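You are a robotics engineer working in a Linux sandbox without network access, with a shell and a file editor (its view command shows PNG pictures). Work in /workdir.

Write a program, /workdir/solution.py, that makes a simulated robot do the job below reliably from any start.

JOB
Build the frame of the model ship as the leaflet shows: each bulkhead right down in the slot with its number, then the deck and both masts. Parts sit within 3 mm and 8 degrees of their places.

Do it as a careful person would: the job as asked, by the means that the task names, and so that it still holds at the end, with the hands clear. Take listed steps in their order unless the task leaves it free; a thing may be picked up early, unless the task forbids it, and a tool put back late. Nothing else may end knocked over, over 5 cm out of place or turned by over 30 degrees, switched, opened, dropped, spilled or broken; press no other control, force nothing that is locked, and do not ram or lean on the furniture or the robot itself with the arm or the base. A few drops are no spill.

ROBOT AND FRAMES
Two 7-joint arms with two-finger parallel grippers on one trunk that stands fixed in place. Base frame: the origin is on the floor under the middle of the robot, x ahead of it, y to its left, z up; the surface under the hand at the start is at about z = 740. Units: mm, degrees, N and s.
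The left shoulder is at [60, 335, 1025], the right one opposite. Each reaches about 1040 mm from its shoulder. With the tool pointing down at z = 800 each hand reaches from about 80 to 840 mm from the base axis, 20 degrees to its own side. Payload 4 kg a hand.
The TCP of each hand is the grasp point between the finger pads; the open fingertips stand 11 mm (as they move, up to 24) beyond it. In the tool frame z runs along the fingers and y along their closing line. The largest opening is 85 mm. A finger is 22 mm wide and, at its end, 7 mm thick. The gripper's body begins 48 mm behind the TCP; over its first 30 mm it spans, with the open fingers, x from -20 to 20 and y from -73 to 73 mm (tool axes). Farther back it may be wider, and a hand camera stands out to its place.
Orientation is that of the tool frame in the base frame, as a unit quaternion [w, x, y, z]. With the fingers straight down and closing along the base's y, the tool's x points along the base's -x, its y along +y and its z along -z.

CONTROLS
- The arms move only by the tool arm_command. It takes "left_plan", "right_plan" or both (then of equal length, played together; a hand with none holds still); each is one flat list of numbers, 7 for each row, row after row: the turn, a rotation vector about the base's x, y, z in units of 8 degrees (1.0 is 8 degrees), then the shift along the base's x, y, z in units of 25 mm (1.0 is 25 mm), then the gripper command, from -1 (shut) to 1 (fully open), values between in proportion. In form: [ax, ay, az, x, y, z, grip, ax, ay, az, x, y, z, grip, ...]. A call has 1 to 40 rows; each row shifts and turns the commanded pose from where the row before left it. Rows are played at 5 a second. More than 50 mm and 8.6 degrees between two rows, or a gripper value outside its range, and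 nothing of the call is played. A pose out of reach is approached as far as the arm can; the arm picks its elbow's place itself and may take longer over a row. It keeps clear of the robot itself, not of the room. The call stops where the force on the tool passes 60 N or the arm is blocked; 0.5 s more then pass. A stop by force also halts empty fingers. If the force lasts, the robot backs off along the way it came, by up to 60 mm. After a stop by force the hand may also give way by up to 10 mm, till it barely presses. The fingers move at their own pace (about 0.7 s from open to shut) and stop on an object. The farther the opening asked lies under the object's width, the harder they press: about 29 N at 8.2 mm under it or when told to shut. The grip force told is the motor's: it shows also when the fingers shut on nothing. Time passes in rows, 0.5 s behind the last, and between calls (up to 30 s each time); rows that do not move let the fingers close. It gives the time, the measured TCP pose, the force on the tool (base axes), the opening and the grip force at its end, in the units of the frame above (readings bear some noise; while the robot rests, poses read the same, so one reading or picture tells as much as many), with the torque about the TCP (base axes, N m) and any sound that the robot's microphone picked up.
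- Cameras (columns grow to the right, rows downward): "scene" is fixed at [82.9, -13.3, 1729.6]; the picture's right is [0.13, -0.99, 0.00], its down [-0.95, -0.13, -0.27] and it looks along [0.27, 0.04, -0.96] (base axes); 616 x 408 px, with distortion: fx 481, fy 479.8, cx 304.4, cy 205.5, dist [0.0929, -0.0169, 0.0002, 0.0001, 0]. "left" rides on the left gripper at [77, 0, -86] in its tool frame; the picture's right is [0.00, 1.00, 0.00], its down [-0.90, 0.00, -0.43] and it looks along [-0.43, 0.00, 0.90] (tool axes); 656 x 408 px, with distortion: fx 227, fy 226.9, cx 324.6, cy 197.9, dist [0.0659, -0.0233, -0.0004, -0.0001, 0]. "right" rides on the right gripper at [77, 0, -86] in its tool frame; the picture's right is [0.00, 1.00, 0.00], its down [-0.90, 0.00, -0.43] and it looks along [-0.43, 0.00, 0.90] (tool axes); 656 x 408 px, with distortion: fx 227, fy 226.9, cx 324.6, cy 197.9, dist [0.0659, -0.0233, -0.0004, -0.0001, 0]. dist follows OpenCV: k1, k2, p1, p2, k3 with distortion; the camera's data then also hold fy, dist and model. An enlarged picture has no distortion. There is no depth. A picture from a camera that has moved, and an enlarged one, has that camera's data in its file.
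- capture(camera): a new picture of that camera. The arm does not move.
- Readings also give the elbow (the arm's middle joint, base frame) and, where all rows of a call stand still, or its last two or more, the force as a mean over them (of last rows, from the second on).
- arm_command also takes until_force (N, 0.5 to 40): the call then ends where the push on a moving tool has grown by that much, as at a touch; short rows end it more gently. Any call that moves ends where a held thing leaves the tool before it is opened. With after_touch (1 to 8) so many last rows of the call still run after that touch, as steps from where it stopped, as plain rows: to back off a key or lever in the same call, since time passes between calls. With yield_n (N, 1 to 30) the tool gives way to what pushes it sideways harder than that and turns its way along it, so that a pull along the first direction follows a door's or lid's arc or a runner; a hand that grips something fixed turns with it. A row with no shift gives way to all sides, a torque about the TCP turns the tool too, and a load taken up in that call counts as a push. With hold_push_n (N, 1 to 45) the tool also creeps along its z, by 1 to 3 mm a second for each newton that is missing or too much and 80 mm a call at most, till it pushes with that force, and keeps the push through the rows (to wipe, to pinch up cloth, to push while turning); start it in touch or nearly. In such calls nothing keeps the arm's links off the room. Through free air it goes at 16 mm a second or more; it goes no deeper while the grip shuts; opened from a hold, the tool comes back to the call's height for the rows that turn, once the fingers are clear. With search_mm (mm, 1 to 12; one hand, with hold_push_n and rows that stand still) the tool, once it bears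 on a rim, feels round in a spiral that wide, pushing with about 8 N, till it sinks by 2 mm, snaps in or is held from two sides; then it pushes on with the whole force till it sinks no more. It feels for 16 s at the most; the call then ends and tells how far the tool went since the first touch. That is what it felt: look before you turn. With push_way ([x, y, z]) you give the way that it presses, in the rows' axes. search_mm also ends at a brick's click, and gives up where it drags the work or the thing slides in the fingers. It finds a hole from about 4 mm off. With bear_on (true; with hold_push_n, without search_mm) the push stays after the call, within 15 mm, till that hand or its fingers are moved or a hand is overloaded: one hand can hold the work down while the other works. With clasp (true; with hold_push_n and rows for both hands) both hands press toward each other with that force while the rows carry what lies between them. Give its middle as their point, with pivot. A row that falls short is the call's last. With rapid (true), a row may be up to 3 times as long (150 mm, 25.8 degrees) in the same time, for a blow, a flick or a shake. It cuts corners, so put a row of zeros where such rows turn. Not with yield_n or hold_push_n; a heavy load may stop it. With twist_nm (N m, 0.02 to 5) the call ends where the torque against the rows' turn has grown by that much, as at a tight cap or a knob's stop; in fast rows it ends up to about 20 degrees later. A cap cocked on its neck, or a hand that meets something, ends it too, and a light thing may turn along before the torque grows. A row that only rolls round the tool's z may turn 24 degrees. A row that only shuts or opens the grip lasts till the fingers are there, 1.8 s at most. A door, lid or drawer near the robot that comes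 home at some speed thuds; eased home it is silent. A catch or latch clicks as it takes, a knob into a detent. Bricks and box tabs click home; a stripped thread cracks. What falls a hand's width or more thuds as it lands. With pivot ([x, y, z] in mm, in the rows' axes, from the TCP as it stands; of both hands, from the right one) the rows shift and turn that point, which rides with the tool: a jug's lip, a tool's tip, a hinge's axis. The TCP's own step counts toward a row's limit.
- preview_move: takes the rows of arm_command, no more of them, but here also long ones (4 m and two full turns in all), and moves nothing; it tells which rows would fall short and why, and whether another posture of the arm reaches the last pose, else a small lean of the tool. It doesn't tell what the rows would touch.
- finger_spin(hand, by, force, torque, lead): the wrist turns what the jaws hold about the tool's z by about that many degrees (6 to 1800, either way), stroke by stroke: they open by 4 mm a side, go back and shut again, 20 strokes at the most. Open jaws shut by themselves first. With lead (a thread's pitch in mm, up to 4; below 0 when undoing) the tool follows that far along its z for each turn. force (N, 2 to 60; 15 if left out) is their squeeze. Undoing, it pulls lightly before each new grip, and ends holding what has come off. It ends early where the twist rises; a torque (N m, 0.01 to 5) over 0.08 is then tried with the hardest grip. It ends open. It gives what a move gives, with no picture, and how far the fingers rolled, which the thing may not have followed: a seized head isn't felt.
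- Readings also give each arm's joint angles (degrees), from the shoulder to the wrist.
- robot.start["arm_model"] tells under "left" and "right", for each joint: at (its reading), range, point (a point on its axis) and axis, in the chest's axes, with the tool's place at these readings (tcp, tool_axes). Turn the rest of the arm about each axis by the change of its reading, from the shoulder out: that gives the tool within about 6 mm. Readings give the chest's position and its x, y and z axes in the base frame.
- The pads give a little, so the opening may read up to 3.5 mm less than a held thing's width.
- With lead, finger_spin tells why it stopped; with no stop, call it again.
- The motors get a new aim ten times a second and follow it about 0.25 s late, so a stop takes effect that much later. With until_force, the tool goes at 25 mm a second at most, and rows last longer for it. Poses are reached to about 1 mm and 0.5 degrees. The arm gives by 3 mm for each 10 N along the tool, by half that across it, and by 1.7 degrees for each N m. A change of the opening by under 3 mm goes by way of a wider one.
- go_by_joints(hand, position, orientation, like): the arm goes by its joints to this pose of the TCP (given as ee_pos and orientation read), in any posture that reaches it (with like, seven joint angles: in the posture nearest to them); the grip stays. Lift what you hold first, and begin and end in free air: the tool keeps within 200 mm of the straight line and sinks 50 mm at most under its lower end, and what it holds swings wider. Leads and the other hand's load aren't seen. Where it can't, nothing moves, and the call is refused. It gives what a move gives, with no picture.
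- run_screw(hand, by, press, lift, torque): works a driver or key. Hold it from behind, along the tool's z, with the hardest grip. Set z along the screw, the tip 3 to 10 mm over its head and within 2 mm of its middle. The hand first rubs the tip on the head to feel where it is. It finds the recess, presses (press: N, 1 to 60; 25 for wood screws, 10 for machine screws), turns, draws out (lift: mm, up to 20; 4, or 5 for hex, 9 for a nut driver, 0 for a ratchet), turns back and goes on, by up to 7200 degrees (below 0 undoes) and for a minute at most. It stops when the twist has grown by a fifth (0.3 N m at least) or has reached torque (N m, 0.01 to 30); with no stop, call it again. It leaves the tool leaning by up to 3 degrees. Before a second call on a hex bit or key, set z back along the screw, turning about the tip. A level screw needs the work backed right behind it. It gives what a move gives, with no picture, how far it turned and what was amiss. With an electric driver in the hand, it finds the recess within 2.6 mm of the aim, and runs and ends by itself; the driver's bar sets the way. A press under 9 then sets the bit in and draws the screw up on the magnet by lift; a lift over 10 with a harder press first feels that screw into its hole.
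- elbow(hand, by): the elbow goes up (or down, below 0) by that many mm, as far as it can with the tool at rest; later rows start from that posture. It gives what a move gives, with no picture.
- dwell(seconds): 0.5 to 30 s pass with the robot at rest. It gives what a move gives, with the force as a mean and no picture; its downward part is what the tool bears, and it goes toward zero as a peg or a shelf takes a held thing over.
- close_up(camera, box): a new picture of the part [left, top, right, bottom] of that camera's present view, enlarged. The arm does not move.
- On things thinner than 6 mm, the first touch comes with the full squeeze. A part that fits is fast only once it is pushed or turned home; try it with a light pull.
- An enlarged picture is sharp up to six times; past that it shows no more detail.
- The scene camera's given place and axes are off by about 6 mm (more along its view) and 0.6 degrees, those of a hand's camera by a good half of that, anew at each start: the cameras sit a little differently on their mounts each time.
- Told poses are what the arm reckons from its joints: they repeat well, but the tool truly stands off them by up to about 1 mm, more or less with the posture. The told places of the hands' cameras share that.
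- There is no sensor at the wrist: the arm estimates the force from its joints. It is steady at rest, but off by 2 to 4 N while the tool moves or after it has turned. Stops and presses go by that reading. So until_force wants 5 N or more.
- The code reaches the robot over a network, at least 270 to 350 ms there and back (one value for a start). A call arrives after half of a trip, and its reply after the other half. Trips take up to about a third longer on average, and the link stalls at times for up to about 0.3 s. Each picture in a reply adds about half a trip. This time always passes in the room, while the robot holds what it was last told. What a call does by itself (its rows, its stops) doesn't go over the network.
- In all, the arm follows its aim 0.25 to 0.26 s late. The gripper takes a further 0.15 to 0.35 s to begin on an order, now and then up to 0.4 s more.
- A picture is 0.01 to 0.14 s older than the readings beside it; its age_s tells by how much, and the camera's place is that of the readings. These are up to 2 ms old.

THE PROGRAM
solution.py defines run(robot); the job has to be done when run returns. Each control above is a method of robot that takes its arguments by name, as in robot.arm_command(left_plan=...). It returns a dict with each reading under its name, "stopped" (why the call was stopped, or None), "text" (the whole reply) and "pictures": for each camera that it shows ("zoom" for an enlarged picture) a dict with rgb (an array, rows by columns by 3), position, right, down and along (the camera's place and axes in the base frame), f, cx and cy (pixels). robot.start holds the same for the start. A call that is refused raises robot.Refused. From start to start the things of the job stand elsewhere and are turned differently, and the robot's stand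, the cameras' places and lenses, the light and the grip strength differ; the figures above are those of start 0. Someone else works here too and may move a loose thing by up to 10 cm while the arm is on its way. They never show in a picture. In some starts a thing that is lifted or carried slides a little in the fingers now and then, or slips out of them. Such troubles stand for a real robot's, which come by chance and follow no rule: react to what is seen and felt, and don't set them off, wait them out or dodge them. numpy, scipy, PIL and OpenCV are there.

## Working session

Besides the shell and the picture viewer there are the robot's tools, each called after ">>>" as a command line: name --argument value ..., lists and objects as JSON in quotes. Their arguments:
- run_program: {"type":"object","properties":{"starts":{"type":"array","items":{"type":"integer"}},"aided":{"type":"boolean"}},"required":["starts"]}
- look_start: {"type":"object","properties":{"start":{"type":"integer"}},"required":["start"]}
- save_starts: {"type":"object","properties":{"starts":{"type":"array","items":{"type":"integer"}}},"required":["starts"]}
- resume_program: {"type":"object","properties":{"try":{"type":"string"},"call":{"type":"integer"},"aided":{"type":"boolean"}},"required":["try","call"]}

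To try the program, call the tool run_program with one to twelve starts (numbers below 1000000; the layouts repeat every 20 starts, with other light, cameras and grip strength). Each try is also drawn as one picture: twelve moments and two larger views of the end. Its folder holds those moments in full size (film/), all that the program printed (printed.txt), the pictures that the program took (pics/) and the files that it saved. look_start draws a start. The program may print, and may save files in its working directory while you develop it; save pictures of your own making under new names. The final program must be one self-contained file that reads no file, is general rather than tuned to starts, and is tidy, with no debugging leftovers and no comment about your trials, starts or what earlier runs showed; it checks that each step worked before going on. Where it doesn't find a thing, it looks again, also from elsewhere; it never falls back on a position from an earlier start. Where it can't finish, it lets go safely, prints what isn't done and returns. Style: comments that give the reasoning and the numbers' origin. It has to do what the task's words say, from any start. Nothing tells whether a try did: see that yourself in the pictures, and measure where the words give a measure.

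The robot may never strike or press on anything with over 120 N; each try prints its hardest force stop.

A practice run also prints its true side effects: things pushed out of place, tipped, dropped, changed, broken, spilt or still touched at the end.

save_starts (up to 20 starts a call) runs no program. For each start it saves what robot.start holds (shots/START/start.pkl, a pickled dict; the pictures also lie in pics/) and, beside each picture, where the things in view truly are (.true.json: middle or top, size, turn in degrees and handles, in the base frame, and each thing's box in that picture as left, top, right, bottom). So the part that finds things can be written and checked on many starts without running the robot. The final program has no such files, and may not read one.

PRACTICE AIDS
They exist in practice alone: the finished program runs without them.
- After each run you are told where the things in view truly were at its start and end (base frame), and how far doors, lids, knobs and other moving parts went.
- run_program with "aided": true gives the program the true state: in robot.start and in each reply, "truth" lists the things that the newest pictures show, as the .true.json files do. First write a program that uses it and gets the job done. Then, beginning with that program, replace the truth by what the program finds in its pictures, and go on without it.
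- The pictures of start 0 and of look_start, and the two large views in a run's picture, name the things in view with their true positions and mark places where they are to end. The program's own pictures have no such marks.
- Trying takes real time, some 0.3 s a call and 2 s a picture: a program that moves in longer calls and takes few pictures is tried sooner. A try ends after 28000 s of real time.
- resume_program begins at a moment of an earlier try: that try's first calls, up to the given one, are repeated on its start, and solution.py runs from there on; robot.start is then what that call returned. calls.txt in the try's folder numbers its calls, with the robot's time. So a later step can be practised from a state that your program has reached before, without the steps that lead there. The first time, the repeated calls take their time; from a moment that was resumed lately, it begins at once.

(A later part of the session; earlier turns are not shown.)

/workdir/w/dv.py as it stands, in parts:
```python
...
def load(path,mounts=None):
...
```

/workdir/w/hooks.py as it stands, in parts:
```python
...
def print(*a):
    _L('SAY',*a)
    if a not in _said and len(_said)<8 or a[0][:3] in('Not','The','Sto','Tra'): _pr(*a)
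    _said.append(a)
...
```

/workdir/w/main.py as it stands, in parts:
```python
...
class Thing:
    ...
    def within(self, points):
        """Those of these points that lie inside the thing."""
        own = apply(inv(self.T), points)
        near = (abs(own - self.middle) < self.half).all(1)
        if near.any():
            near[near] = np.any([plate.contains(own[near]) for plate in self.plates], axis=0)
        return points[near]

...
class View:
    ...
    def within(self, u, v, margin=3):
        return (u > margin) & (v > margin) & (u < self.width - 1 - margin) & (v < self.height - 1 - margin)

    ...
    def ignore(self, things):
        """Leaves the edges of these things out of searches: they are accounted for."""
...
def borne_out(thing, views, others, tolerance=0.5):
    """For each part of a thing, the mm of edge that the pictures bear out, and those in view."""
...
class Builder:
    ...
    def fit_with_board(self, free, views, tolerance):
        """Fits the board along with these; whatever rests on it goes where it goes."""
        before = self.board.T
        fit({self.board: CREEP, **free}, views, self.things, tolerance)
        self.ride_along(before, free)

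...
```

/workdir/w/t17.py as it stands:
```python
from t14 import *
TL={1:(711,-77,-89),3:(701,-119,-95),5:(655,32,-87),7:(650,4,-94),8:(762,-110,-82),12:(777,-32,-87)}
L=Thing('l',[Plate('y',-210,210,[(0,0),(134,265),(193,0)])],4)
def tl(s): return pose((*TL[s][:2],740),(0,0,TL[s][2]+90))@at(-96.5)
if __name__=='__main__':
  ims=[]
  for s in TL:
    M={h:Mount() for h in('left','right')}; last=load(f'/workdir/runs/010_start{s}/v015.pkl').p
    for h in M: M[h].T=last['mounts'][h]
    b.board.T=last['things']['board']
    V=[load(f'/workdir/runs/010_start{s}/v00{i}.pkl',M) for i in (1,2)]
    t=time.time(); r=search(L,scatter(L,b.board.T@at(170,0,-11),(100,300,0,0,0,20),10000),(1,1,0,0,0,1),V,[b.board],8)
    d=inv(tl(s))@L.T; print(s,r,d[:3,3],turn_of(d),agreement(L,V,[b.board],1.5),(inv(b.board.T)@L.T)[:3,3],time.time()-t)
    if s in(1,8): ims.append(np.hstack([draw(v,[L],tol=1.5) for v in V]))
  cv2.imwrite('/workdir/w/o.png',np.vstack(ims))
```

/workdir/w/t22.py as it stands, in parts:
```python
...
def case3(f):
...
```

>>> run_program --starts '[0,1,4,7,12,113]' --aided true

```text
start 0: the program ran to its end; ended at 698 s after 188 calls; force stops 0; side effects: none; picture: runs/018_start0/film.png
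truly, at the start (base frame, mm): bulkhead middle [385.0, 268.0, 796.0], turned 0.0 degrees; bulkhead middle [489.0, -268.0, 794.0], turned 0.0 degrees; bulkhead middle [333.0, -268.0, 793.0], turned 0.0 degrees; bulkhead middle [437.0, 268.0, 792.0], turned 0.0 degrees; bulkhead middle [437.0, -268.0, 793.0], turned 0.0 degrees; bulkhead middle [333.0, 268.0, 793.0], turned 0.0 degrees; bulkhead middle [489.0, 268.0, 794.0], turned 0.0 degrees; bulkhead middle [385.0, -268.0, 796.0], turned 0.0 degrees; deck middle [303.0, -1.0, 768.0], turned -90.0 degrees; tall mast middle [265.0, 215.0, 819.0], turned -90.0 degrees; short mast middle [265.0, -215.0, 805.0], turned -90.0 degrees; keel middle [443.0, 0.0, 798.0], turned -90.0 degrees; ship leaflet middle [657.0, 39.0, 873.0], turned -94.0 degrees; ship project board middle [375.0, 0.0, 770.0], turned -90.0 degrees
truly, at the end (base frame, mm): bulkhead middle [443.0, 133.0, 814.0], turned -90.0 degrees; bulkhead middle [623.0, -178.0, 745.0], turned 86.0 degrees; bulkhead middle [333.0, -268.0, 793.0], turned 0.0 degrees; bulkhead middle [437.0, 268.0, 792.0], turned 0.0 degrees; bulkhead middle [437.0, -268.0, 793.0], turned 0.0 degrees; bulkhead middle [333.0, 268.0, 793.0], turned 0.0 degrees; bulkhead middle [489.0, 268.0, 794.0], turned 0.0 degrees; bulkhead middle [385.0, -268.0, 796.0], turned 0.0 degrees; deck middle [303.0, -2.0, 768.0], turned -90.0 degrees; tall mast middle [265.0, 215.0, 819.0], turned -90.0 degrees; short mast middle [265.0, -215.0, 805.0], turned -90.0 degrees; red tape gun middle [619.0, -556.0, 769.0], turned 10.0 degrees; address label middle [610.0, -740.0, 815.0], turned -90.0 degrees; label feeder middle [636.0, -740.0, 777.0], turned -90.0 degrees; brown carton left top flap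 middle [465.0, -745.0, 749.0], turned to 0.0 degrees (shut 90.0, open 0.0); brown carton left wall middle [375.0, -745.0, 749.0], turned to 2.0 degrees (shut 90.0, open 0.0)
truly, parts that move: brown carton left top flap turns from 90 (shut) to 0 (open) degrees: 0 at the start, 0 to 0 on the way, 0 at the end; brown carton left wall turns from 90 (shut) to 0 (open) degrees: 2 at the start, 2 to 2 on the way, 2 at the end; brown carton left bottom flap turns from 90 (shut) to 0 (open) degrees: 0 at the start, 0 to 0 on the way, 0 at the end
bulkhead 2: it slipped out of the fingers
unt
    if self.pick_out(piece, spot, self.look_round(spot)) and self.inspect(piece):
       ~~~~~~~~~~~~~^^^^^^^^^^^^^^^^^^^^^^^^^^^^^^^^^^^^
  File "solution.py", line 1529, in g
    if after: after(self,r,*a,**k)
              ~~~~~^^^^^^^^^^^^^^^
  File "solution.py", line 1598, in _cut
    if _miss[0]>6: raise RuntimeError('cut')
                   ^^^^^^^^^^^^^^^^^^^^^^^^^
RuntimeError: cut

start 1: the program ran to its end; ended at 1591 s after 642 calls; force stops 0; side effects: none; picture: runs/018_start1/film.png
truly, at the start (base frame, mm): bulkhead middle [435.0, 268.0, 796.0], turned 0.0 degrees; bulkhead middle [539.0, -268.0, 794.0], turned 0.0 degrees; bulkhead middle [383.0, -268.0, 793.0], turned 0.0 degrees; bulkhead middle [487.0, 268.0, 792.0], turned 0.0 degrees; bulkhead middle [487.0, -268.0, 793.0], turned 0.0 degrees; bulkhead middle [383.0, 268.0, 793.0], turned 0.0 degrees; bulkhead middle [539.0, 268.0, 794.0], turned 0.0 degrees; bulkhead middle [435.0, -268.0, 796.0], turned 0.0 degrees; deck middle [353.0, -1.0, 768.0], turned -90.0 degrees; tall mast middle [315.0, 215.0, 819.0], turned -90.0 degrees; short mast middle [315.0, -215.0, 805.0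], turned -90.0 degrees; keel middle [493.0, 0.0, 798.0], turned -90.0 degrees; ship project board middle [425.0, 0.0, 770.0], turned -90.0 degrees; ship leaflet middle [711.0, -77.0, 873.0], turned -89.0 degrees; red tape gun middle [669.0, -556.0, 769.0], turned 10.0 degrees
truly, at the end (base frame, mm): bulkhead middle [492.0, 133.0, 814.0], turned -89.0 degrees; bulkhead middle [493.0, 95.0, 812.0], turned 93.0 degrees; bulkhead middle [492.0, 57.0, 811.0], turned -90.0 degrees; bulkhead middle [492.0, 19.0, 810.0], turned -90.0 degrees; bulkhead middle [493.0, -19.0, 811.0], turned 90.0 degrees; bulkhead middle [493.0, -57.0, 811.0], turned -90.0 degrees; bulkhead middle [493.0, -95.0, 812.0], turned -90.0 degrees; bulkhead middle [493.0, -133.0, 814.0], turned 90.0 degrees; deck middle [492.0, -7.0, 838.0], turned -90.0 degrees; tall mast middle [492.0, 38.0, 869.0], turned 78.0 degrees; short mast middle [492.0, -76.0, 855.0], turned -133.0 degrees; keel middle [493.0, 0.0, 798.0], turned -90.0 degrees; ship leaflet middle [711.0, -77.0, 873.0], turned -89.0 degrees
truly, parts that move: brown carton left wall turns from 90 (shut) to 0 (open) degrees: 2 at the start, 2 to 2 on the way, 2 at the end; brown carton left bottom flap turns from 90 (shut) to 0 (open) degrees: 0 at the start, 0 to 0 on the way, 0 at the end; brown carton left top flap turns from 90 (shut) to 0 (open) degrees: 0 at the start, 0 to 0 on the way, 0 at the end
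bulkhead 2: it slipped out of the fingers
bulkhead 3: it slipped out of the fingers
bulkhead 3: the fingers did not get hold of it
The ship's frame is built.

start 4: the program ran to its end; ended at 1069 s after 502 calls; force stops 0; side effects: none; picture: runs/018_start4/film.png
truly, at the start (base frame, mm): bulkhead middle [435.0, 318.0, 796.0], turned 0.0 degrees; bulkhead middle [539.0, -218.0, 794.0], turned 0.0 degrees; bulkhead middle [383.0, -218.0, 793.0], turned 0.0 degrees; bulkhead middle [487.0, 318.0, 792.0], turned 0.0 degrees; bulkhead middle [487.0, -218.0, 793.0], turned 0.0 degrees; bulkhead middle [383.0, 318.0, 793.0], turned 0.0 degrees; bulkhead middle [539.0, 318.0, 794.0], turned 0.0 degrees; bulkhead middle [435.0, -218.0, 796.0], turned 0.0 degrees; deck middle [353.0, 49.0, 768.0], turned -90.0 degrees; tall mast middle [315.0, 265.0, 819.0], turned -90.0 degrees; short mast middle [315.0, -165.0, 805.0], turned -90.0 degrees; keel middle [493.0, 50.0, 798.0], turned -90.0 degrees; ship project board middle [425.0, 50.0, 770.0], turned -90.0 degrees; ship leaflet middle [723.0, 49.0, 873.0], turned -100.0 degrees; red tape gun middle [669.0, -506.0, 769.0], turned 10.0 degrees
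truly, at the end (base frame, mm): bulkhead middle [492.0, 183.0, 814.0], turned -90.0 degrees; bulkhead middle [492.0, 145.0, 812.0], turned 90.0 degrees; bulkhead middle [492.0, 107.0, 811.0], turned 90.0 degrees; bulkhead middle [492.0, 69.0, 810.0], turned -90.0 degrees; bulkhead middle [492.0, 31.0, 811.0], turned 90.0 degrees; bulkhead middle [492.0, -7.0, 811.0], turned -90.0 degrees; bulkhead middle [492.0, -45.0, 812.0], turned -90.0 degrees; bulkhead middle [493.0, -83.0, 814.0], turned 90.0 degrees; deck middle [492.0, 43.0, 838.0], turned -90.0 degrees; tall mast middle [492.0, 88.0, 869.0], turned -151.0 degrees; short mast middle [492.0, -26.0, 855.0], turned -33.0 degrees; keel middle [492.0, 50.0, 798.0], turned -90.0 degrees; ship project board middle [424.0, 50.0, 770.0], turned -90.0 degrees
truly, parts that move: brown carton left wall turns from 90 (shut) to 0 (open) degrees: 2 at the start, 2 to 2 on the way, 2 at the end; brown carton left bottom flap turns from 90 (shut) to 0 (open) degrees: 0 at the start, 0 to 0 on the way, 0 at the end; brown carton left top flap turns from 90 (shut) to 0 (open) degrees: 0 at the start, 0 to 0 on the way, 0 at the end
bulkhead 1: it slipped out of the fingers
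bulkhead 8: it slipped out of the fingers
short mast: it slipped out of the fingers
tall mast: it slipped out of the fingers
The ship's frame is built.

start 7: the program ran to its end; ended at 1304 s after 553 calls; force stops 0; side effects: none; picture: runs/018_start7/film.png
truly, at the start (base frame, mm): bulkhead middle [385.0, 368.0, 796.0], turned 0.0 degrees; bulkhead middle [489.0, -168.0, 794.0], turned 0.0 degrees; bulkhead middle [333.0, -168.0, 793.0], turned 0.0 degrees; bulkhead middle [437.0, 368.0, 792.0], turned 0.0 degrees; bulkhead middle [437.0, -168.0, 793.0], turned 0.0 degrees; bulkhead middle [333.0, 368.0, 793.0], turned 0.0 degrees; bulkhead middle [489.0, 368.0, 794.0], turned 0.0 degrees; bulkhead middle [385.0, -168.0, 796.0], turned 0.0 degrees; deck middle [303.0, 99.0, 768.0], turned -90.0 degrees; tall mast middle [265.0, 315.0, 819.0], turned -90.0 degrees; short mast middle [265.0, -115.0, 805.0], turned -90.0 degrees; keel middle [443.0, 100.0, 798.0], turned -90.0 degrees; ship project board middle [375.0, 100.0, 770.0], turned -90.0 degrees; ship leaflet middle [650.0, 4.0, 873.0], turned -94.0 degrees
truly, at the end (base frame, mm): bulkhead middle [443.0, 233.0, 814.0], turned -90.0 degrees; bulkhead middle [443.0, 195.0, 812.0], turned 90.0 degrees; bulkhead middle [443.0, 157.0, 811.0], turned 86.0 degrees; bulkhead middle [443.0, 119.0, 810.0], turned -93.0 degrees; bulkhead middle [443.0, 81.0, 811.0], turned 90.0 degrees; bulkhead middle [443.0, 43.0, 811.0], turned -90.0 degrees; bulkhead middle [443.0, 5.0, 812.0], turned -90.0 degrees; bulkhead middle [443.0, -33.0, 814.0], turned 90.0 degrees; deck middle [443.0, 93.0, 838.0], turned -90.0 degrees; tall mast middle [443.0, 135.0, 869.0], turned -148.0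 degrees; short mast middle [443.0, 24.0, 855.0], turned -105.0 degrees; keel middle [443.0, 100.0, 798.0], turned -90.0 degrees; ship project board middle [375.0, 100.0, 770.0], turned -90.0 degrees
truly, parts that move: brown carton left top flap turns from 90 (shut) to 0 (open) degrees: 0 at the start, 0 to 0 on the way, 0 at the end; brown carton left wall turns from 90 (shut) to 0 (open) degrees: 2 at the start, 2 to 2 on the way, 2 at the end; brown carton left bottom flap turns from 90 (shut) to 0 (open) degrees: 0 at the start, 0 to 0 on the way, 0 at the end
bulkhead 2: it slipped out of the fingers
bulkhead 6: it slipped out of the fingers
bulkhead 7: it slipped out of the fingers
bulkhead 8: it slipped out of the fingers
deck: it slipped out of the fingers
short mast: it slipped out of the fingers
tall mast: it slipped out of the fingers
The ship's frame is built.

start 12: the program ran to its end; ended at 1555 s after 609 calls; force stops 0; side effects: none; picture: runs/018_start12/film.png
truly, at the start (base frame, mm): bulkhead middle [485.0, 218.0, 796.0], turned 0.0 degrees; bulkhead middle [589.0, -318.0, 794.0], turned 0.0 degrees; bulkhead middle [433.0, -318.0, 793.0], turned 0.0 degrees; bulkhead middle [537.0, 218.0, 792.0], turned 0.0 degrees; bulkhead middle [537.0, -318.0, 793.0], turned 0.0 degrees; bulkhead middle [433.0, 218.0, 793.0], turned 0.0 degrees; bulkhead middle [589.0, 218.0, 794.0], turned 0.0 degrees; bulkhead middle [485.0, -318.0, 796.0], turned 0.0 degrees; deck middle [403.0, -51.0, 768.0], turned -90.0 degrees; tall mast middle [365.0, 165.0, 819.0], turned -90.0 degrees; short mast middle [365.0, -265.0, 805.0], turned -90.0 degrees; keel middle [543.0, -50.0, 798.0], turned -90.0 degrees; ship project board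 middle [475.0, -50.0, 770.0], turned -90.0 degrees; ship leaflet middle [777.0, -32.0, 873.0], turned -87.0 degrees
truly, at the end (base frame, mm): bulkhead middle [543.0, 83.0, 814.0], turned 90.0 degrees; bulkhead middle [543.0, 45.0, 812.0], turned 90.0 degrees; bulkhead middle [543.0, 7.0, 811.0], turned -90.0 degrees; bulkhead middle [543.0, -31.0, 810.0], turned -90.0 degrees; bulkhead middle [543.0, -69.0, 811.0], turned -90.0 degrees; bulkhead middle [543.0, -107.0, 811.0], turned -90.0 degrees; bulkhead middle [543.0, -145.0, 812.0], turned -90.0 degrees; bulkhead middle [543.0, -183.0, 814.0], turned 90.0 degrees; deck middle [543.0, -56.0, 838.0], turned -90.0 degrees; tall mast middle [543.0, -12.0, 869.0], turned -16.0 degrees; short mast middle [543.0, -125.0, 855.0], turned -90.0 degrees; keel middle [543.0, -50.0, 798.0], turned -90.0 degrees; ship project board middle [475.0, -50.0, 770.0], turned -90.0 degrees
truly, parts that move: brown carton left bottom flap turns from 90 (shut) to 0 (open) degrees: 0 at the start, 0 to 0 on the way, 0 at the end; brown carton left wall turns from 90 (shut) to 0 (open) degrees: 2 at the start, 2 to 2 on the way, 2 at the end; brown carton left top flap turns from 90 (shut) to 0 (open) degrees: 0 at the start, 0 to 0 on the way, 0 at the end
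bulkhead 1: it slipped out of the fingers
bulkhead 3: it slipped out of the fingers
bulkhead 5: it slipped out of the fingers
bulkhead 6: it slipped out of the fingers
bulkhead 8: it slipped out of the fingers
deck: it slipped out of the fingers
short mast: it slipped out of the fingers
tall mast: it slipped out of the fingers
The ship's frame is built.

start 113: the program ran to its end; ended at 1565 s after 619 calls; force stops 0; side effects: none; picture: runs/018_start113/film.png
truly, at the start (base frame, mm): bulkhead middle [385.0, 318.0, 796.0], turned 0.0 degrees; bulkhead middle [489.0, -218.0, 794.0], turned 0.0 degrees; bulkhead middle [333.0, -218.0, 793.0], turned 0.0 degrees; bulkhead middle [437.0, 318.0, 792.0], turned 0.0 degrees; bulkhead middle [437.0, -218.0, 793.0], turned 0.0 degrees; bulkhead middle [333.0, 318.0, 793.0], turned 0.0 degrees; bulkhead middle [489.0, 318.0, 794.0], turned 0.0 degrees; bulkhead middle [385.0, -218.0, 796.0], turned 0.0 degrees; deck middle [303.0, 49.0, 768.0], turned -90.0 degrees; tall mast middle [265.0, 265.0, 819.0], turned -90.0 degrees; short mast middle [265.0, -165.0, 805.0], turned -90.0 degrees; keel middle [443.0, 50.0, 798.0], turned -90.0 degrees; ship leaflet middle [670.0, 23.0, 873.0], turned -97.0 degrees; ship project board middle [375.0, 50.0, 770.0], turned -90.0 degrees; red tape gun middle [619.0, -506.0, 769.0], turned 10.0 degrees
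truly, at the end (base frame, mm): bulkhead middle [443.0, 183.0, 814.0], turned -90.0 degrees; bulkhead middle [443.0, 145.0, 812.0], turned 87.0 degrees; bulkhead middle [442.0, 107.0, 811.0], turned 91.0 degrees; bulkhead middle [443.0, 69.0, 810.0], turned -90.0 degrees; bulkhead middle [442.0, 31.0, 811.0], turned 90.0 degrees; bulkhead middle [442.0, -7.0, 811.0], turned -93.0 degrees; bulkhead middle [443.0, -45.0, 812.0], turned 90.0 degrees; bulkhead middle [443.0, -83.0, 814.0], turned 89.0 degrees; deck middle [442.0, 44.0, 838.0], turned -90.0 degrees; tall mast middle [442.0, 88.0, 869.0], turned -98.0 degrees; short mast middle [443.0, -26.0, 855.0], turned 107.0 degrees; keel middle [442.0, 50.0, 798.0], turned -90.0 degrees; ship project board middle [375.0, 50.0, 770.0], turned -90.0 degrees
truly, parts that move: brown carton left top flap turns from 90 (shut) to 0 (open) degrees: 0 at the start, 0 to 0 on the way, 0 at the end; brown carton left wall turns from 90 (shut) to 0 (open) degrees: 2 at the start, 2 to 2 on the way, 2 at the end; brown carton left bottom flap turns from 90 (shut) to 0 (open) degrees: 0 at the start, 0 to 0 on the way, 0 at the end
bulkhead 1: it slipped out of the fingers
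bulkhead 2: it slipped out of the fingers
bulkhead 3: it slipped out of the fingers
bulkhead 5: it slipped out of the fingers
bulkhead 7: it slipped out of the fingers
bulkhead 8: it slipped out of the fingers
short mast: it slipped out of the fingers
The ship's frame is built.
```

```bash
cd /workdir; for s in 0 1 4 7 12 113; do echo "start $s drops $(grep -c DROP runs/018_start$s/log.txt)"; grep -E "SAY|PICK.*False|FAIL|== (nudge|put_down)" runs/018_start$s/log.txt | grep -v slipped | cut -c1-130; done; grep "LOC tall mast" runs/018_start7/log.txt | tail -4 | cut -c1-220
```

```text
start 0 drops 1
137.0 PICK bulkhead 2 False [27, 28, 29, 30] [ 12.5 -32.8   0.2] TRUE d=[-180.1  177.2    5.1] tilt 94 yaw 86.0
194.6 PICK bulkhead 2 False [31, 32, 33, 34] [70.   0.1 -0.1] TRUE d=[-180.2  177.5    5.5] tilt 94 yaw 86.0
277.2 LOC bulkhead 2 [39, 40] FAIL agr [0.4, 0.56] brd 0.91 off [-118.3  -84.   -31.8  -74.9   68.1   65.5] misfit 155.6 B [443.3 
381.4 PICK bulkhead 2 False [49, 50, 51, 52] [ -60.2 -199.6   -0.1] TRUE d=[-180.1  177.3    5.8] tilt 94 yaw 86.0
430.5 PICK bulkhead 2 False [53, 54, 55, 56] [-190.2   -0.1    0.6] TRUE d=[-180.   177.7    5.3] tilt 94 yaw 86.0
477.6 PICK bulkhead 2 False [57, 58, 59, 60] [ 69.6 200.1  -0.2] TRUE d=[-179.8  177.5    5.9] tilt 94 yaw 86.0
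525.1 PICK bulkhead 2 False [61, 62, 63, 64] [-60.5 200.   -0.2] TRUE d=[-179.9  177.5    5.9] tilt 94 yaw 86.0
577.8 PICK bulkhead 2 False [65, 66, 67, 68] [-190.6 -200.     0.7] TRUE d=[-179.5  177.5    5.4] tilt 94 yaw 86.0
638.5 PICK bulkhead 2 False [69, 70, 71, 72] [-190.5  200.1    0.7] TRUE d=[-179.6  177.6    5.2] tilt 94 yaw 86.0
697.5 PICK bulkhead 2 False [73, 74, 75, 76] [  70.2 -399.7    0.4] TRUE d=[-179.9  177.4    5.3] tilt 94 yaw 86.0
697.5 SAY unt
start 1 drops 5
299.8 SAY bulkhead 3: the fingers did not get hold of it
319.1 SAY bulkhead 3: the fingers did not get hold of it
339.1 SAY bulkhead 3: the fingers did not get hold of it
357.4 SAY bulkhead 3: the fingers did not get hold of it
376.9 SAY bulkhead 3: the fingers did not get hold of it
399.5 SAY bulkhead 3: the fingers did not get hold of it
399.5 SAY bulkhead 3: too many setbacks
633.6 LOC bulkhead 3 [113, 114] FAIL agr [0.36, 0.78] brd 0.91 off [-117.5    5.2  -65.   125.  -126.3    0.3] misfit 134.3 B [492
641.3 LOC bulkhead 3 [115, 116] FAIL agr [0.37, 0.76] brd 0.92 off [-117.5    5.3  -64.9  125.  -126.3    0.2] misfit 134.3 B [492
698.1 == nudge bulkhead 3 
787.7 == nudge bulkhead 3 
787.7 SAY bulkhead 3: there is no room for the fingers around it
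862.1 == nudge bulkhead 3 
1109.5 PICK short mast False [171, 172, 173, 174] [ -0.6 -76.1   0.7] TRUE d=[-63.5  -2.7 -41.2] tilt 155 yaw -50.0
1155.7 PICK short mast False [175, 176, 177, 178] [-60.7  -0.7   1.4] TRUE d=[-63.1  -2.4 -41.5] tilt 155 yaw -50.0
1355.6 PICK tall mast False [197, 198, 199, 200] [-27.4  63.5   1.9] TRUE d=[ 56.4 -84.2 -56.1] tilt 39 yaw 41.0
1590.2 SAY The ship's frame is built.
start 4 drops 4
785.1 PICK tall mast False [149, 150, 151, 152] [-0.6 38.9  0.6] TRUE d=[-58.6  -2.  -51. ] tilt 153 yaw -169.0
831.1 PICK tall mast False [153, 154, 155, 156] [-60.7   1.4   1.5] TRUE d=[-58.3  -2.6 -51.8] tilt 153 yaw -169.0
1069.1 SAY The ship's frame is built.
start 7 drops 7
1304.2 SAY The ship's frame is built.
start 12 drops 7
450.8 == nudge bulkhead 5 
544.2 == nudge bulkhead 5 
637.0 == nudge bulkhead 5 
1554.4 SAY The ship's frame is built.
start 113 drops 10
128.4 == nudge bulkhead 1 
351.9 == nudge bulkhead 2 
1211.1 PICK short mast False [177, 178, 179, 180] [  0.1 -76.7   1.1] TRUE d=[102.9  97.7  -9.1] tilt 86 yaw -95.0
1389.2 PICK tall mast False [199, 200, 201, 202] [-0.3 39.7  1.3] TRUE d=[ 41.1 -70.2 -66.2] tilt 18 yaw -89.0
1565.1 SAY The ship's frame is built.
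1269.0 LOC tall mast [187, 188] OK agr [0.81, 0.7] brd 0.83 off [-0.2 -1.  42.5 -0.2  0.4 -0. ] misfit 42.5 B [442.6 100.5 750.2   0. ] TRUE d=[-0.2  0.8  2.6] tilt 0 yaw -149.0
1273.6 LOC tall mast [189, 190] OK agr [0.79, 0.7] brd 0.82 off [-0.5 -1.   0.4 -0.5  0.5 -0. ] misfit 1.2 B [442.5 100.5 750.2  -0. ] TRUE d=[-0.3  0.1 -0.5] tilt 0 yaw -148.0
1279.3 LOC tall mast [191, 192] OK agr [0.75, 0.85] brd 0.85 off [ 0.3  0.1  0.5  2.5 -0.4 -0. ] misfit 2.9 B [442.5 100.6 750.1  -0. ] TRUE d=[-0.7  0.7 -0.5] tilt 3 yaw -148.0
1292.5 LOC tall mast [193, 194, 195, 196] OK agr [0.0, 0.82, 0.0, 0.0] brd 0.83 off [ 0.4  0.4  0.3  2.6 -0.3 -0. ] misfit 2.6 B [442.6 100.3 750.3   0. ] TRUE d=[-0.3  0.7 -0.6] tilt 3 yaw -148.0
```

View /workdir/runs/018_start0/film.png

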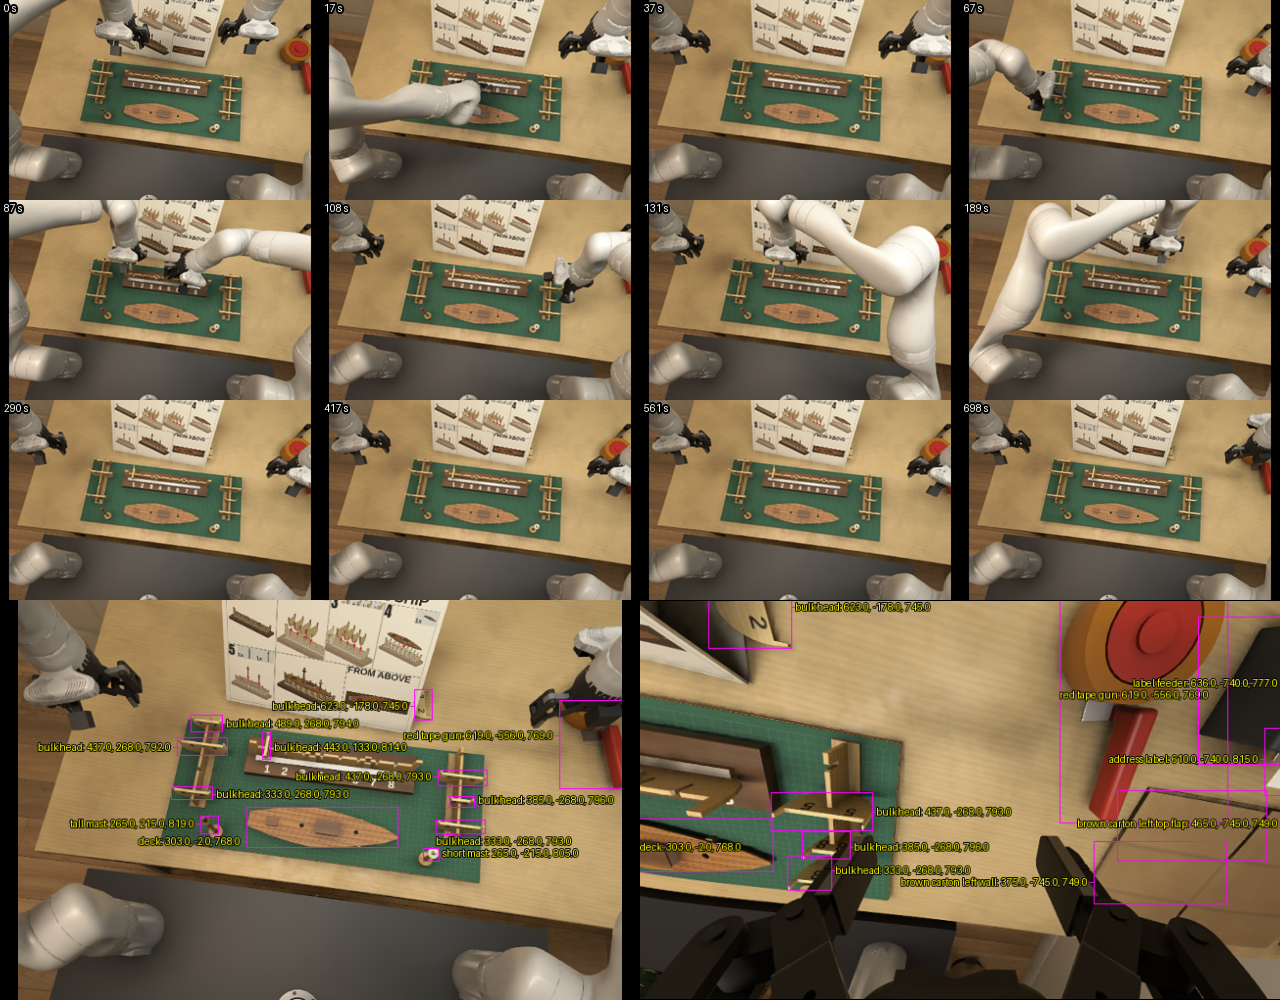

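```bash
cd /workdir; awk '$1>1170' runs/018_start7/log.txt | grep -E "LOC|==|DROP" | cut -c1-190; echo; awk '$1>275 && $1<420' runs/018_start1/log.txt | grep -E "LOC|close_on|DROP|PICK|UF" -A0 | grep -v "^--" | cut -c1-230
```

```text
1177.9 LOC tall mast [171, 172] OK agr [0.85, 0.82] brd 0.91 off [-126.6  131.1  -46.1   38.2   65.6   -0.4] misfit 188.0 B [443.3  99.  750.9   0.2] TRUE d=[-0.1 -0.5  1.2] tilt 76 yaw -112
1177.9 == take tall mast
1181.3 == close_on left tips [ 5. -0. 77.] z [ 1. -0. -0.] 7.7 30
1189.4 == set_in left
1189.4 == hand_over left
1195.4 LOC tall mast [173, 174] OK agr [0.5, 0.8] brd 0.82 off [-12.4 -40.2 118.3  45.6   0.   -0.1] misfit 132.7 B [443.  100.3 750.6   0.1] TRUE d=[0.4 0.5 0.3] tilt 46 yaw -157.0
1199.1 == close_on right tips [  0.   0. 117.] z [ 0.  0. -1.] 7.7 0
1208.6 == set_in right
1223.9 LOC tall mast [175, 176] OK agr [0.0, 0.8] brd 0.81 off [-0.5  1.  89.3  0.2  0.3  0. ] misfit 89.3 B [442.9 100.2 750.5   0. ] TRUE d=[ 0.6 -0.  -0.2] tilt 0 yaw -149.0
1227.4 LOC tall mast [177, 178] OK agr [0.86, 0.76] brd 0.8 off [-0.   0.3 40.5  0.2  0.2  0. ] misfit 40.5 B [442.8 100.5 750.4   0. ] TRUE d=[-0.2  0.5 -0.2] tilt 0 yaw -149.0
1232.1 LOC tall mast [179, 180] OK agr [0.79, 0.65] brd 0.79 off [-0.   0.2  2.9 -0.   0.4 -0. ] misfit 2.9 B [442.7 100.4 750.4   0. ] TRUE d=[0.  0.6 2.2] tilt 0 yaw -149.0
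1236.8 LOC tall mast [181, 182] OK agr [0.85, 0.69] brd 0.8 off [-0.1  0.1  0.3  0.4  1.8  0. ] misfit 2.0 B [442.7 100.5 750.4   0. ] TRUE d=[ 0.6  0.2 -0.4] tilt 2 yaw -149.0
1236.8 == inspect tall mast
1250.3 LOC tall mast [183, 184] OK agr [0.79, 0.7] brd 0.94 off [-0.2  0.3  0.3  0.4  1.8  0. ] misfit 2.0 B [442.9 100.3 750.2   0. ] TRUE d=[ 0.8  0.2 -0.7] tilt 2 yaw -149.0
1250.3 == take tall mast
1254.2 == close_on left tips [  0.   0. 117.] z [ 0.  0. -1.] 7.7 0
1261.7 == set_in left
1265.5 LOC tall mast [185, 186] OK agr [0.9, 0.81] brd 0.82 off [-1.4  0.2 90.6 -0.3  0.2 -0. ] misfit 90.6 B [442.8 100.2 750.2  -0. ] TRUE d=[-0.5  0.7 -0.3] tilt 0 yaw -149.0
1269.0 LOC tall mast [187, 188] OK agr [0.81, 0.7] brd 0.83 off [-0.2 -1.  42.5 -0.2  0.4 -0. ] misfit 42.5 B [442.6 100.5 750.2   0. ] TRUE d=[-0.2  0.8  2.6] tilt 0 yaw -149.0
1273.6 LOC tall mast [189, 190] OK agr [0.79, 0.7] brd 0.82 off [-0.5 -1.   0.4 -0.5  0.5 -0. ] misfit 1.2 B [442.5 100.5 750.2  -0. ] TRUE d=[-0.3  0.1 -0.5] tilt 0 yaw -148.0
1279.3 LOC tall mast [191, 192] OK agr [0.75, 0.85] brd 0.85 off [ 0.3  0.1  0.5  2.5 -0.4 -0. ] misfit 2.9 B [442.5 100.6 750.1  -0. ] TRUE d=[-0.7  0.7 -0.5] tilt 3 yaw -148.0
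1279.3 == review 
1292.5 LOC short mast [193, 194, 195, 196] OK agr [0.0, 0.0, 0.74, 0.73] brd 0.83 off [ 0.6  0.4  0.3  0.1 -0.2 -0. ] misfit 0.7 B [442.6 100.3 750.2   0. ] TRUE d=[ 0.   0.6 -0.1] tilt 0 ya
1292.5 LOC tall mast [193, 194, 195, 196] OK agr [0.0, 0.82, 0.0, 0.0] brd 0.83 off [ 0.4  0.4  0.3  2.6 -0.3 -0. ] misfit 2.6 B [442.6 100.3 750.3   0. ] TRUE d=[-0.3  0.7 -0.6] tilt 3 yaw 

285.8 LOC bulkhead 3 [47, 48] OK agr [0.48, 0.81] brd 0.93 off [-117.     0.7  -64.6 -124.4 -125.4    1.7] misfit 133.7 B [492.3  -0.  749.7  -0.2] TRUE d=[ 57.5 110.7  17.3] tilt 73 yaw -168.0
291.6 == close_on left tips [ 19.   0. -12.] z [0. 0. 1.] 5 16
294.5   mv l [-114.9   37.7   49.2] hd 90 z [  -6    3 -100] ok [-0.9 -0.7 -0.3] 0.1 F [-1.0, 0.5, -0.2] w 15.6 [ 28  40 -20 104  17  43  32] UF 
299.8   EXC in close_on Setback('the fingers did not get hold of it')
305.9 LOC bulkhead 3 [49, 50] OK agr [0.46, 0.81] brd 0.93 off [-117.1    1.8  -64.2 -125.3 -126.1    2.3] misfit 133.6 B [492.3  -0.  749.6  -0.2] TRUE d=[ 57.3 112.1  17.5] tilt 73 yaw -168.0
311.6 == close_on left tips [ 19.   0. -22.] z [0. 0. 1.] 5 25
314.7   mv l [-114.9   39.3   59.9] hd 90 z [  -5    1 -100] ok [ 0.2 -0.1 -0.9] 0.1 F [-1.7, -0.6, 1.6] w 14.8 [ 27  38 -21 105  17  42  33] UF 
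319.1   EXC in close_on Setback('the fingers did not get hold of it')
325.4 LOC bulkhead 3 [51, 52] OK agr [0.44, 0.8] brd 0.91 off [-117.1    4.5  -64.3 -125.7 -126.3    1.3] misfit 133.6 B [492.3  -0.  749.5  -0.2] TRUE d=[ 57.1 114.7  17.3] tilt 73 yaw -168.0
331.9 == close_on left tips [  6.   0. -12.] z [0. 0. 1.] 5 25
334.7   mv l [-115.9   55.1   50. ] hd 90 z [  -3    1 -100] ok [ 0.6 -0.1 -0.3] 0.2 F [0.3, 0.9, -1.6] w 14.8 [ 26  38 -20 108  18  39  33] UF 
339.1   EXC in close_on Setback('the fingers did not get hold of it')
344.7 LOC bulkhead 3 [53, 54] OK agr [0.47, 0.8] brd 0.92 off [-117.1    4.2  -64.4 -125.3 -126.     1.2] misfit 133.7 B [492.4  -0.  749.5  -0.2] TRUE d=[ 57.2 114.2  17.2] tilt 73 yaw -168.0
349.9 == close_on left tips [ 19.   0. -12.] z [0.3 0.  1. ] 5 13
353.0   mv l [-115.7   47.8   48.9] hd 90 z [ -4 -24 -97] ok [-0.5  0.1 -0.2] 0.1 F [-1.5, -0.1, -1.7] w 15.2 [ 13  38 -27 116   8  23  48] UF 
357.4   EXC in close_on Setback('the fingers did not get hold of it')
363.5 LOC bulkhead 3 [55, 56] OK agr [0.4, 0.83] brd 0.92 off [-117.1    4.3  -64.7 -125.9 -126.4    1.4] misfit 133.8 B [492.4  -0.  749.6  -0.2] TRUE d=[ 57.1 114.5  16.9] tilt 73 yaw -168.0
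369.6 == close_on left tips [-19.   0. -12.] z [0. 0. 1.] 5 26
372.7   mv l [-116.    80.    49.9] hd 90 z [  -3    1 -100] ok [ 0.5 -0.  -0.8] 0.4 F [0.5, 0.7, 0.1] w 14.8 [ 24  37 -20 111  19  37  35] UF 
376.9   EXC in close_on Setback('the fingers did not get hold of it')
386.7 LOC bulkhead 3 [57, 58] OK agr [0.39, 0.84] brd 0.94 off [-116.7    5.4  -65.4  124.9 -126.4    0.3] misfit 133.9 B [491.9  -0.  749.9  -0.1] TRUE d=[ 56.8 116.1  16.5] tilt 73 yaw -168.0
392.2 == close_on right tips [-19.   0. -12.] z [-0.3  0.   1. ] 5 13
395.1   mv r [-115.6   76.1   47.7] hd 90 z [ -2  23 -97] ok [ 0.2 -0.9 -0.1] 0.3 F [0.3, -0.4, 0.8] w 14.8 [ 48  40   4 102 -24  32  63] UF 
399.5   EXC in close_on Setback('the fingers did not get hold of it')
414.9 LOC bulkhead 4 [59, 60] OK agr [0.91, 0.85] brd 0.93 off [ -5.9 248.9 -17.5   0.1  -0.   90. ] misfit 249.6 B [491.9   0.2 749.9  -0.1] TRUE d=[-0.5  0.2 -0.4] tilt 0 yaw 0.0
417.8 == close_on left tips [ 19.   0. -32.] z [ 0.  0. -1.] 5 7
```

```bash
cd /workdir/w; cat > t32.py <<'E'
from t22 import *
for f in sorted(glob.glob('/workdir/runs/01[68]*/hunt*.pkl')):
    H=pickle.load(open(f,'rb'))
    if not H['ok']: continue
    H,V,p,c=case3(f); o=b.things; b.fit_with_board({},V,2)
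    for v in V: v.ignore(o)
    p.T=H['T']; b.fit_with_board({p:(1,)*6},V,1); r=borne_out(p,V,o)
    if '016_start113' in f and p.name[-1]=='2': c=np.array((547,-76,759))
    up=p.cloud+(0,0,1.5)
    print(f[14:-4],p.name[0]+p.name[-1],'TRUE ' if norm(p.centre-c)<5 else 'false',round(float((r[0]-.35*r[1]).sum())),(r[0]/r[1]).round(2),'inside',sum(len(t.within(up)) for t in o))
E
python3 t32.py | sort -k3,3 -k4,4n
```

```text
018_start0/hunt041 b2 TRUE  214 [0.74] inside 143
018_start113/hunt137 b8 TRUE  217 [0.68] inside 0
018_start4/hunt131 st TRUE  296 [0.64 0.47] inside 0
018_start12/hunt135 b8 TRUE  314 [0.78] inside 0
018_start1/hunt179 st TRUE  316 [0.57 0.75] inside 0
018_start7/hunt027 b2 TRUE  323 [0.73] inside 0
018_start4/hunt157 tt TRUE  339 [0.67 0.66] inside 0
018_start7/hunt115 b8 TRUE  341 [0.77] inside 0
018_start12/hunt017 b1 TRUE  347 [0.76] inside 0
018_start113/hunt093 b5 TRUE  359 [0.68] inside 1
018_start7/hunt091 b7 TRUE  378 [0.69] inside 0
018_start7/hunt167 tt TRUE  391 [0.62 0.55] inside 0
018_start7/hunt159 st TRUE  392 [0.72 0.68] inside 0
018_start4/hunt095 b8 TRUE  393 [0.81] inside 0
018_start113/hunt047 b2 TRUE  396 [0.71] inside 18
016_start112/hunt077 b7 TRUE  397 [0.78] inside 3
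018_start12/hunt043 b3 TRUE  411 [0.65] inside 0
018_start12/hunt175 st TRUE  411 [0.76 0.68] inside 4
018_start12/hunt071 b5 TRUE  416 [0.64] inside 0
018_start1/hunt027 b2 TRUE  421 [0.77] inside 0
018_start113/hunt041 b2 TRUE  425 [0.74] inside 0
018_start1/hunt201 tt TRUE  427 [0.76 0.51] inside 0
018_start113/hunt181 st TRUE  428 [0.7  0.56] inside 0
018_start7/hunt097 b7 TRUE  442 [0.77] inside 0
018_start113/hunt023 b1 TRUE  448 [0.78] inside 0
018_start113/hunt203 tt TRUE  450 [0.66 0.7 ] inside 0
018_start12/hunt189 tt TRUE  462 [0.63 0.62] inside 0
018_start113/hunt171 st TRUE  466 [0.7  0.78] inside 0
018_start113/hunt209 tt TRUE  472 [0.82 0.72] inside 0
018_start4/hunt017 b1 TRUE  473 [0.81] inside 0
018_start12/hunt077 b5 TRUE  480 [0.71] inside 0
018_start1/hunt135 b3 TRUE  485 [0.67] inside 0
016_start111/hunt125 tt TRUE  497 [0.71 0.75] inside 0
018_start113/hunt017 b1 TRUE  502 [0.82] inside 0
018_start12/hunt183 tt TRUE  516 [0.74 0.52] inside 0
018_start1/hunt207 tt TRUE  523 [0.83 0.58] inside 4
018_start113/hunt119 b7 TRUE  539 [0.81] inside 0
018_start1/hunt117 b3 TRUE  540 [0.73] inside 0
018_start12/hunt089 b5 TRUE  540 [0.8] inside 0
016_start112/hunt083 b7 TRUE  546 [0.81] inside 0
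018_start12/hunt083 b5 TRUE  548 [0.75] inside 0
018_start12/hunt107 b6 TRUE  551 [0.75] inside 0
018_start1/hunt123 b3 TRUE  565 [0.73] inside 0
016_start113/hunt127 b6 TRUE  573 [0.78] inside 0
018_start7/hunt073 b6 TRUE  579 [0.78] inside 0
018_start113/hunt065 b3 TRUE  620 [0.78] inside 0
018_start7/hunt139 dk TRUE  2428 [0.89] inside 0
018_start12/hunt155 dk TRUE  2503 [0.93] inside 0
018_start1/hunt043 b3 false 164 [0.56] inside 60
016_start113/hunt201 b2 false 168 [0.54] inside 0
016_start113/hunt251 b2 false 179 [0.56] inside 29
016_start113/hunt049 b2 false 182 [0.53] inside 0
016_start113/hunt039 b2 false 186 [0.59] inside 49
016_start113/hunt187 b2 false 191 [0.55] inside 0
018_start0/hunt035 b2 false 196 [0.57] inside 10
```

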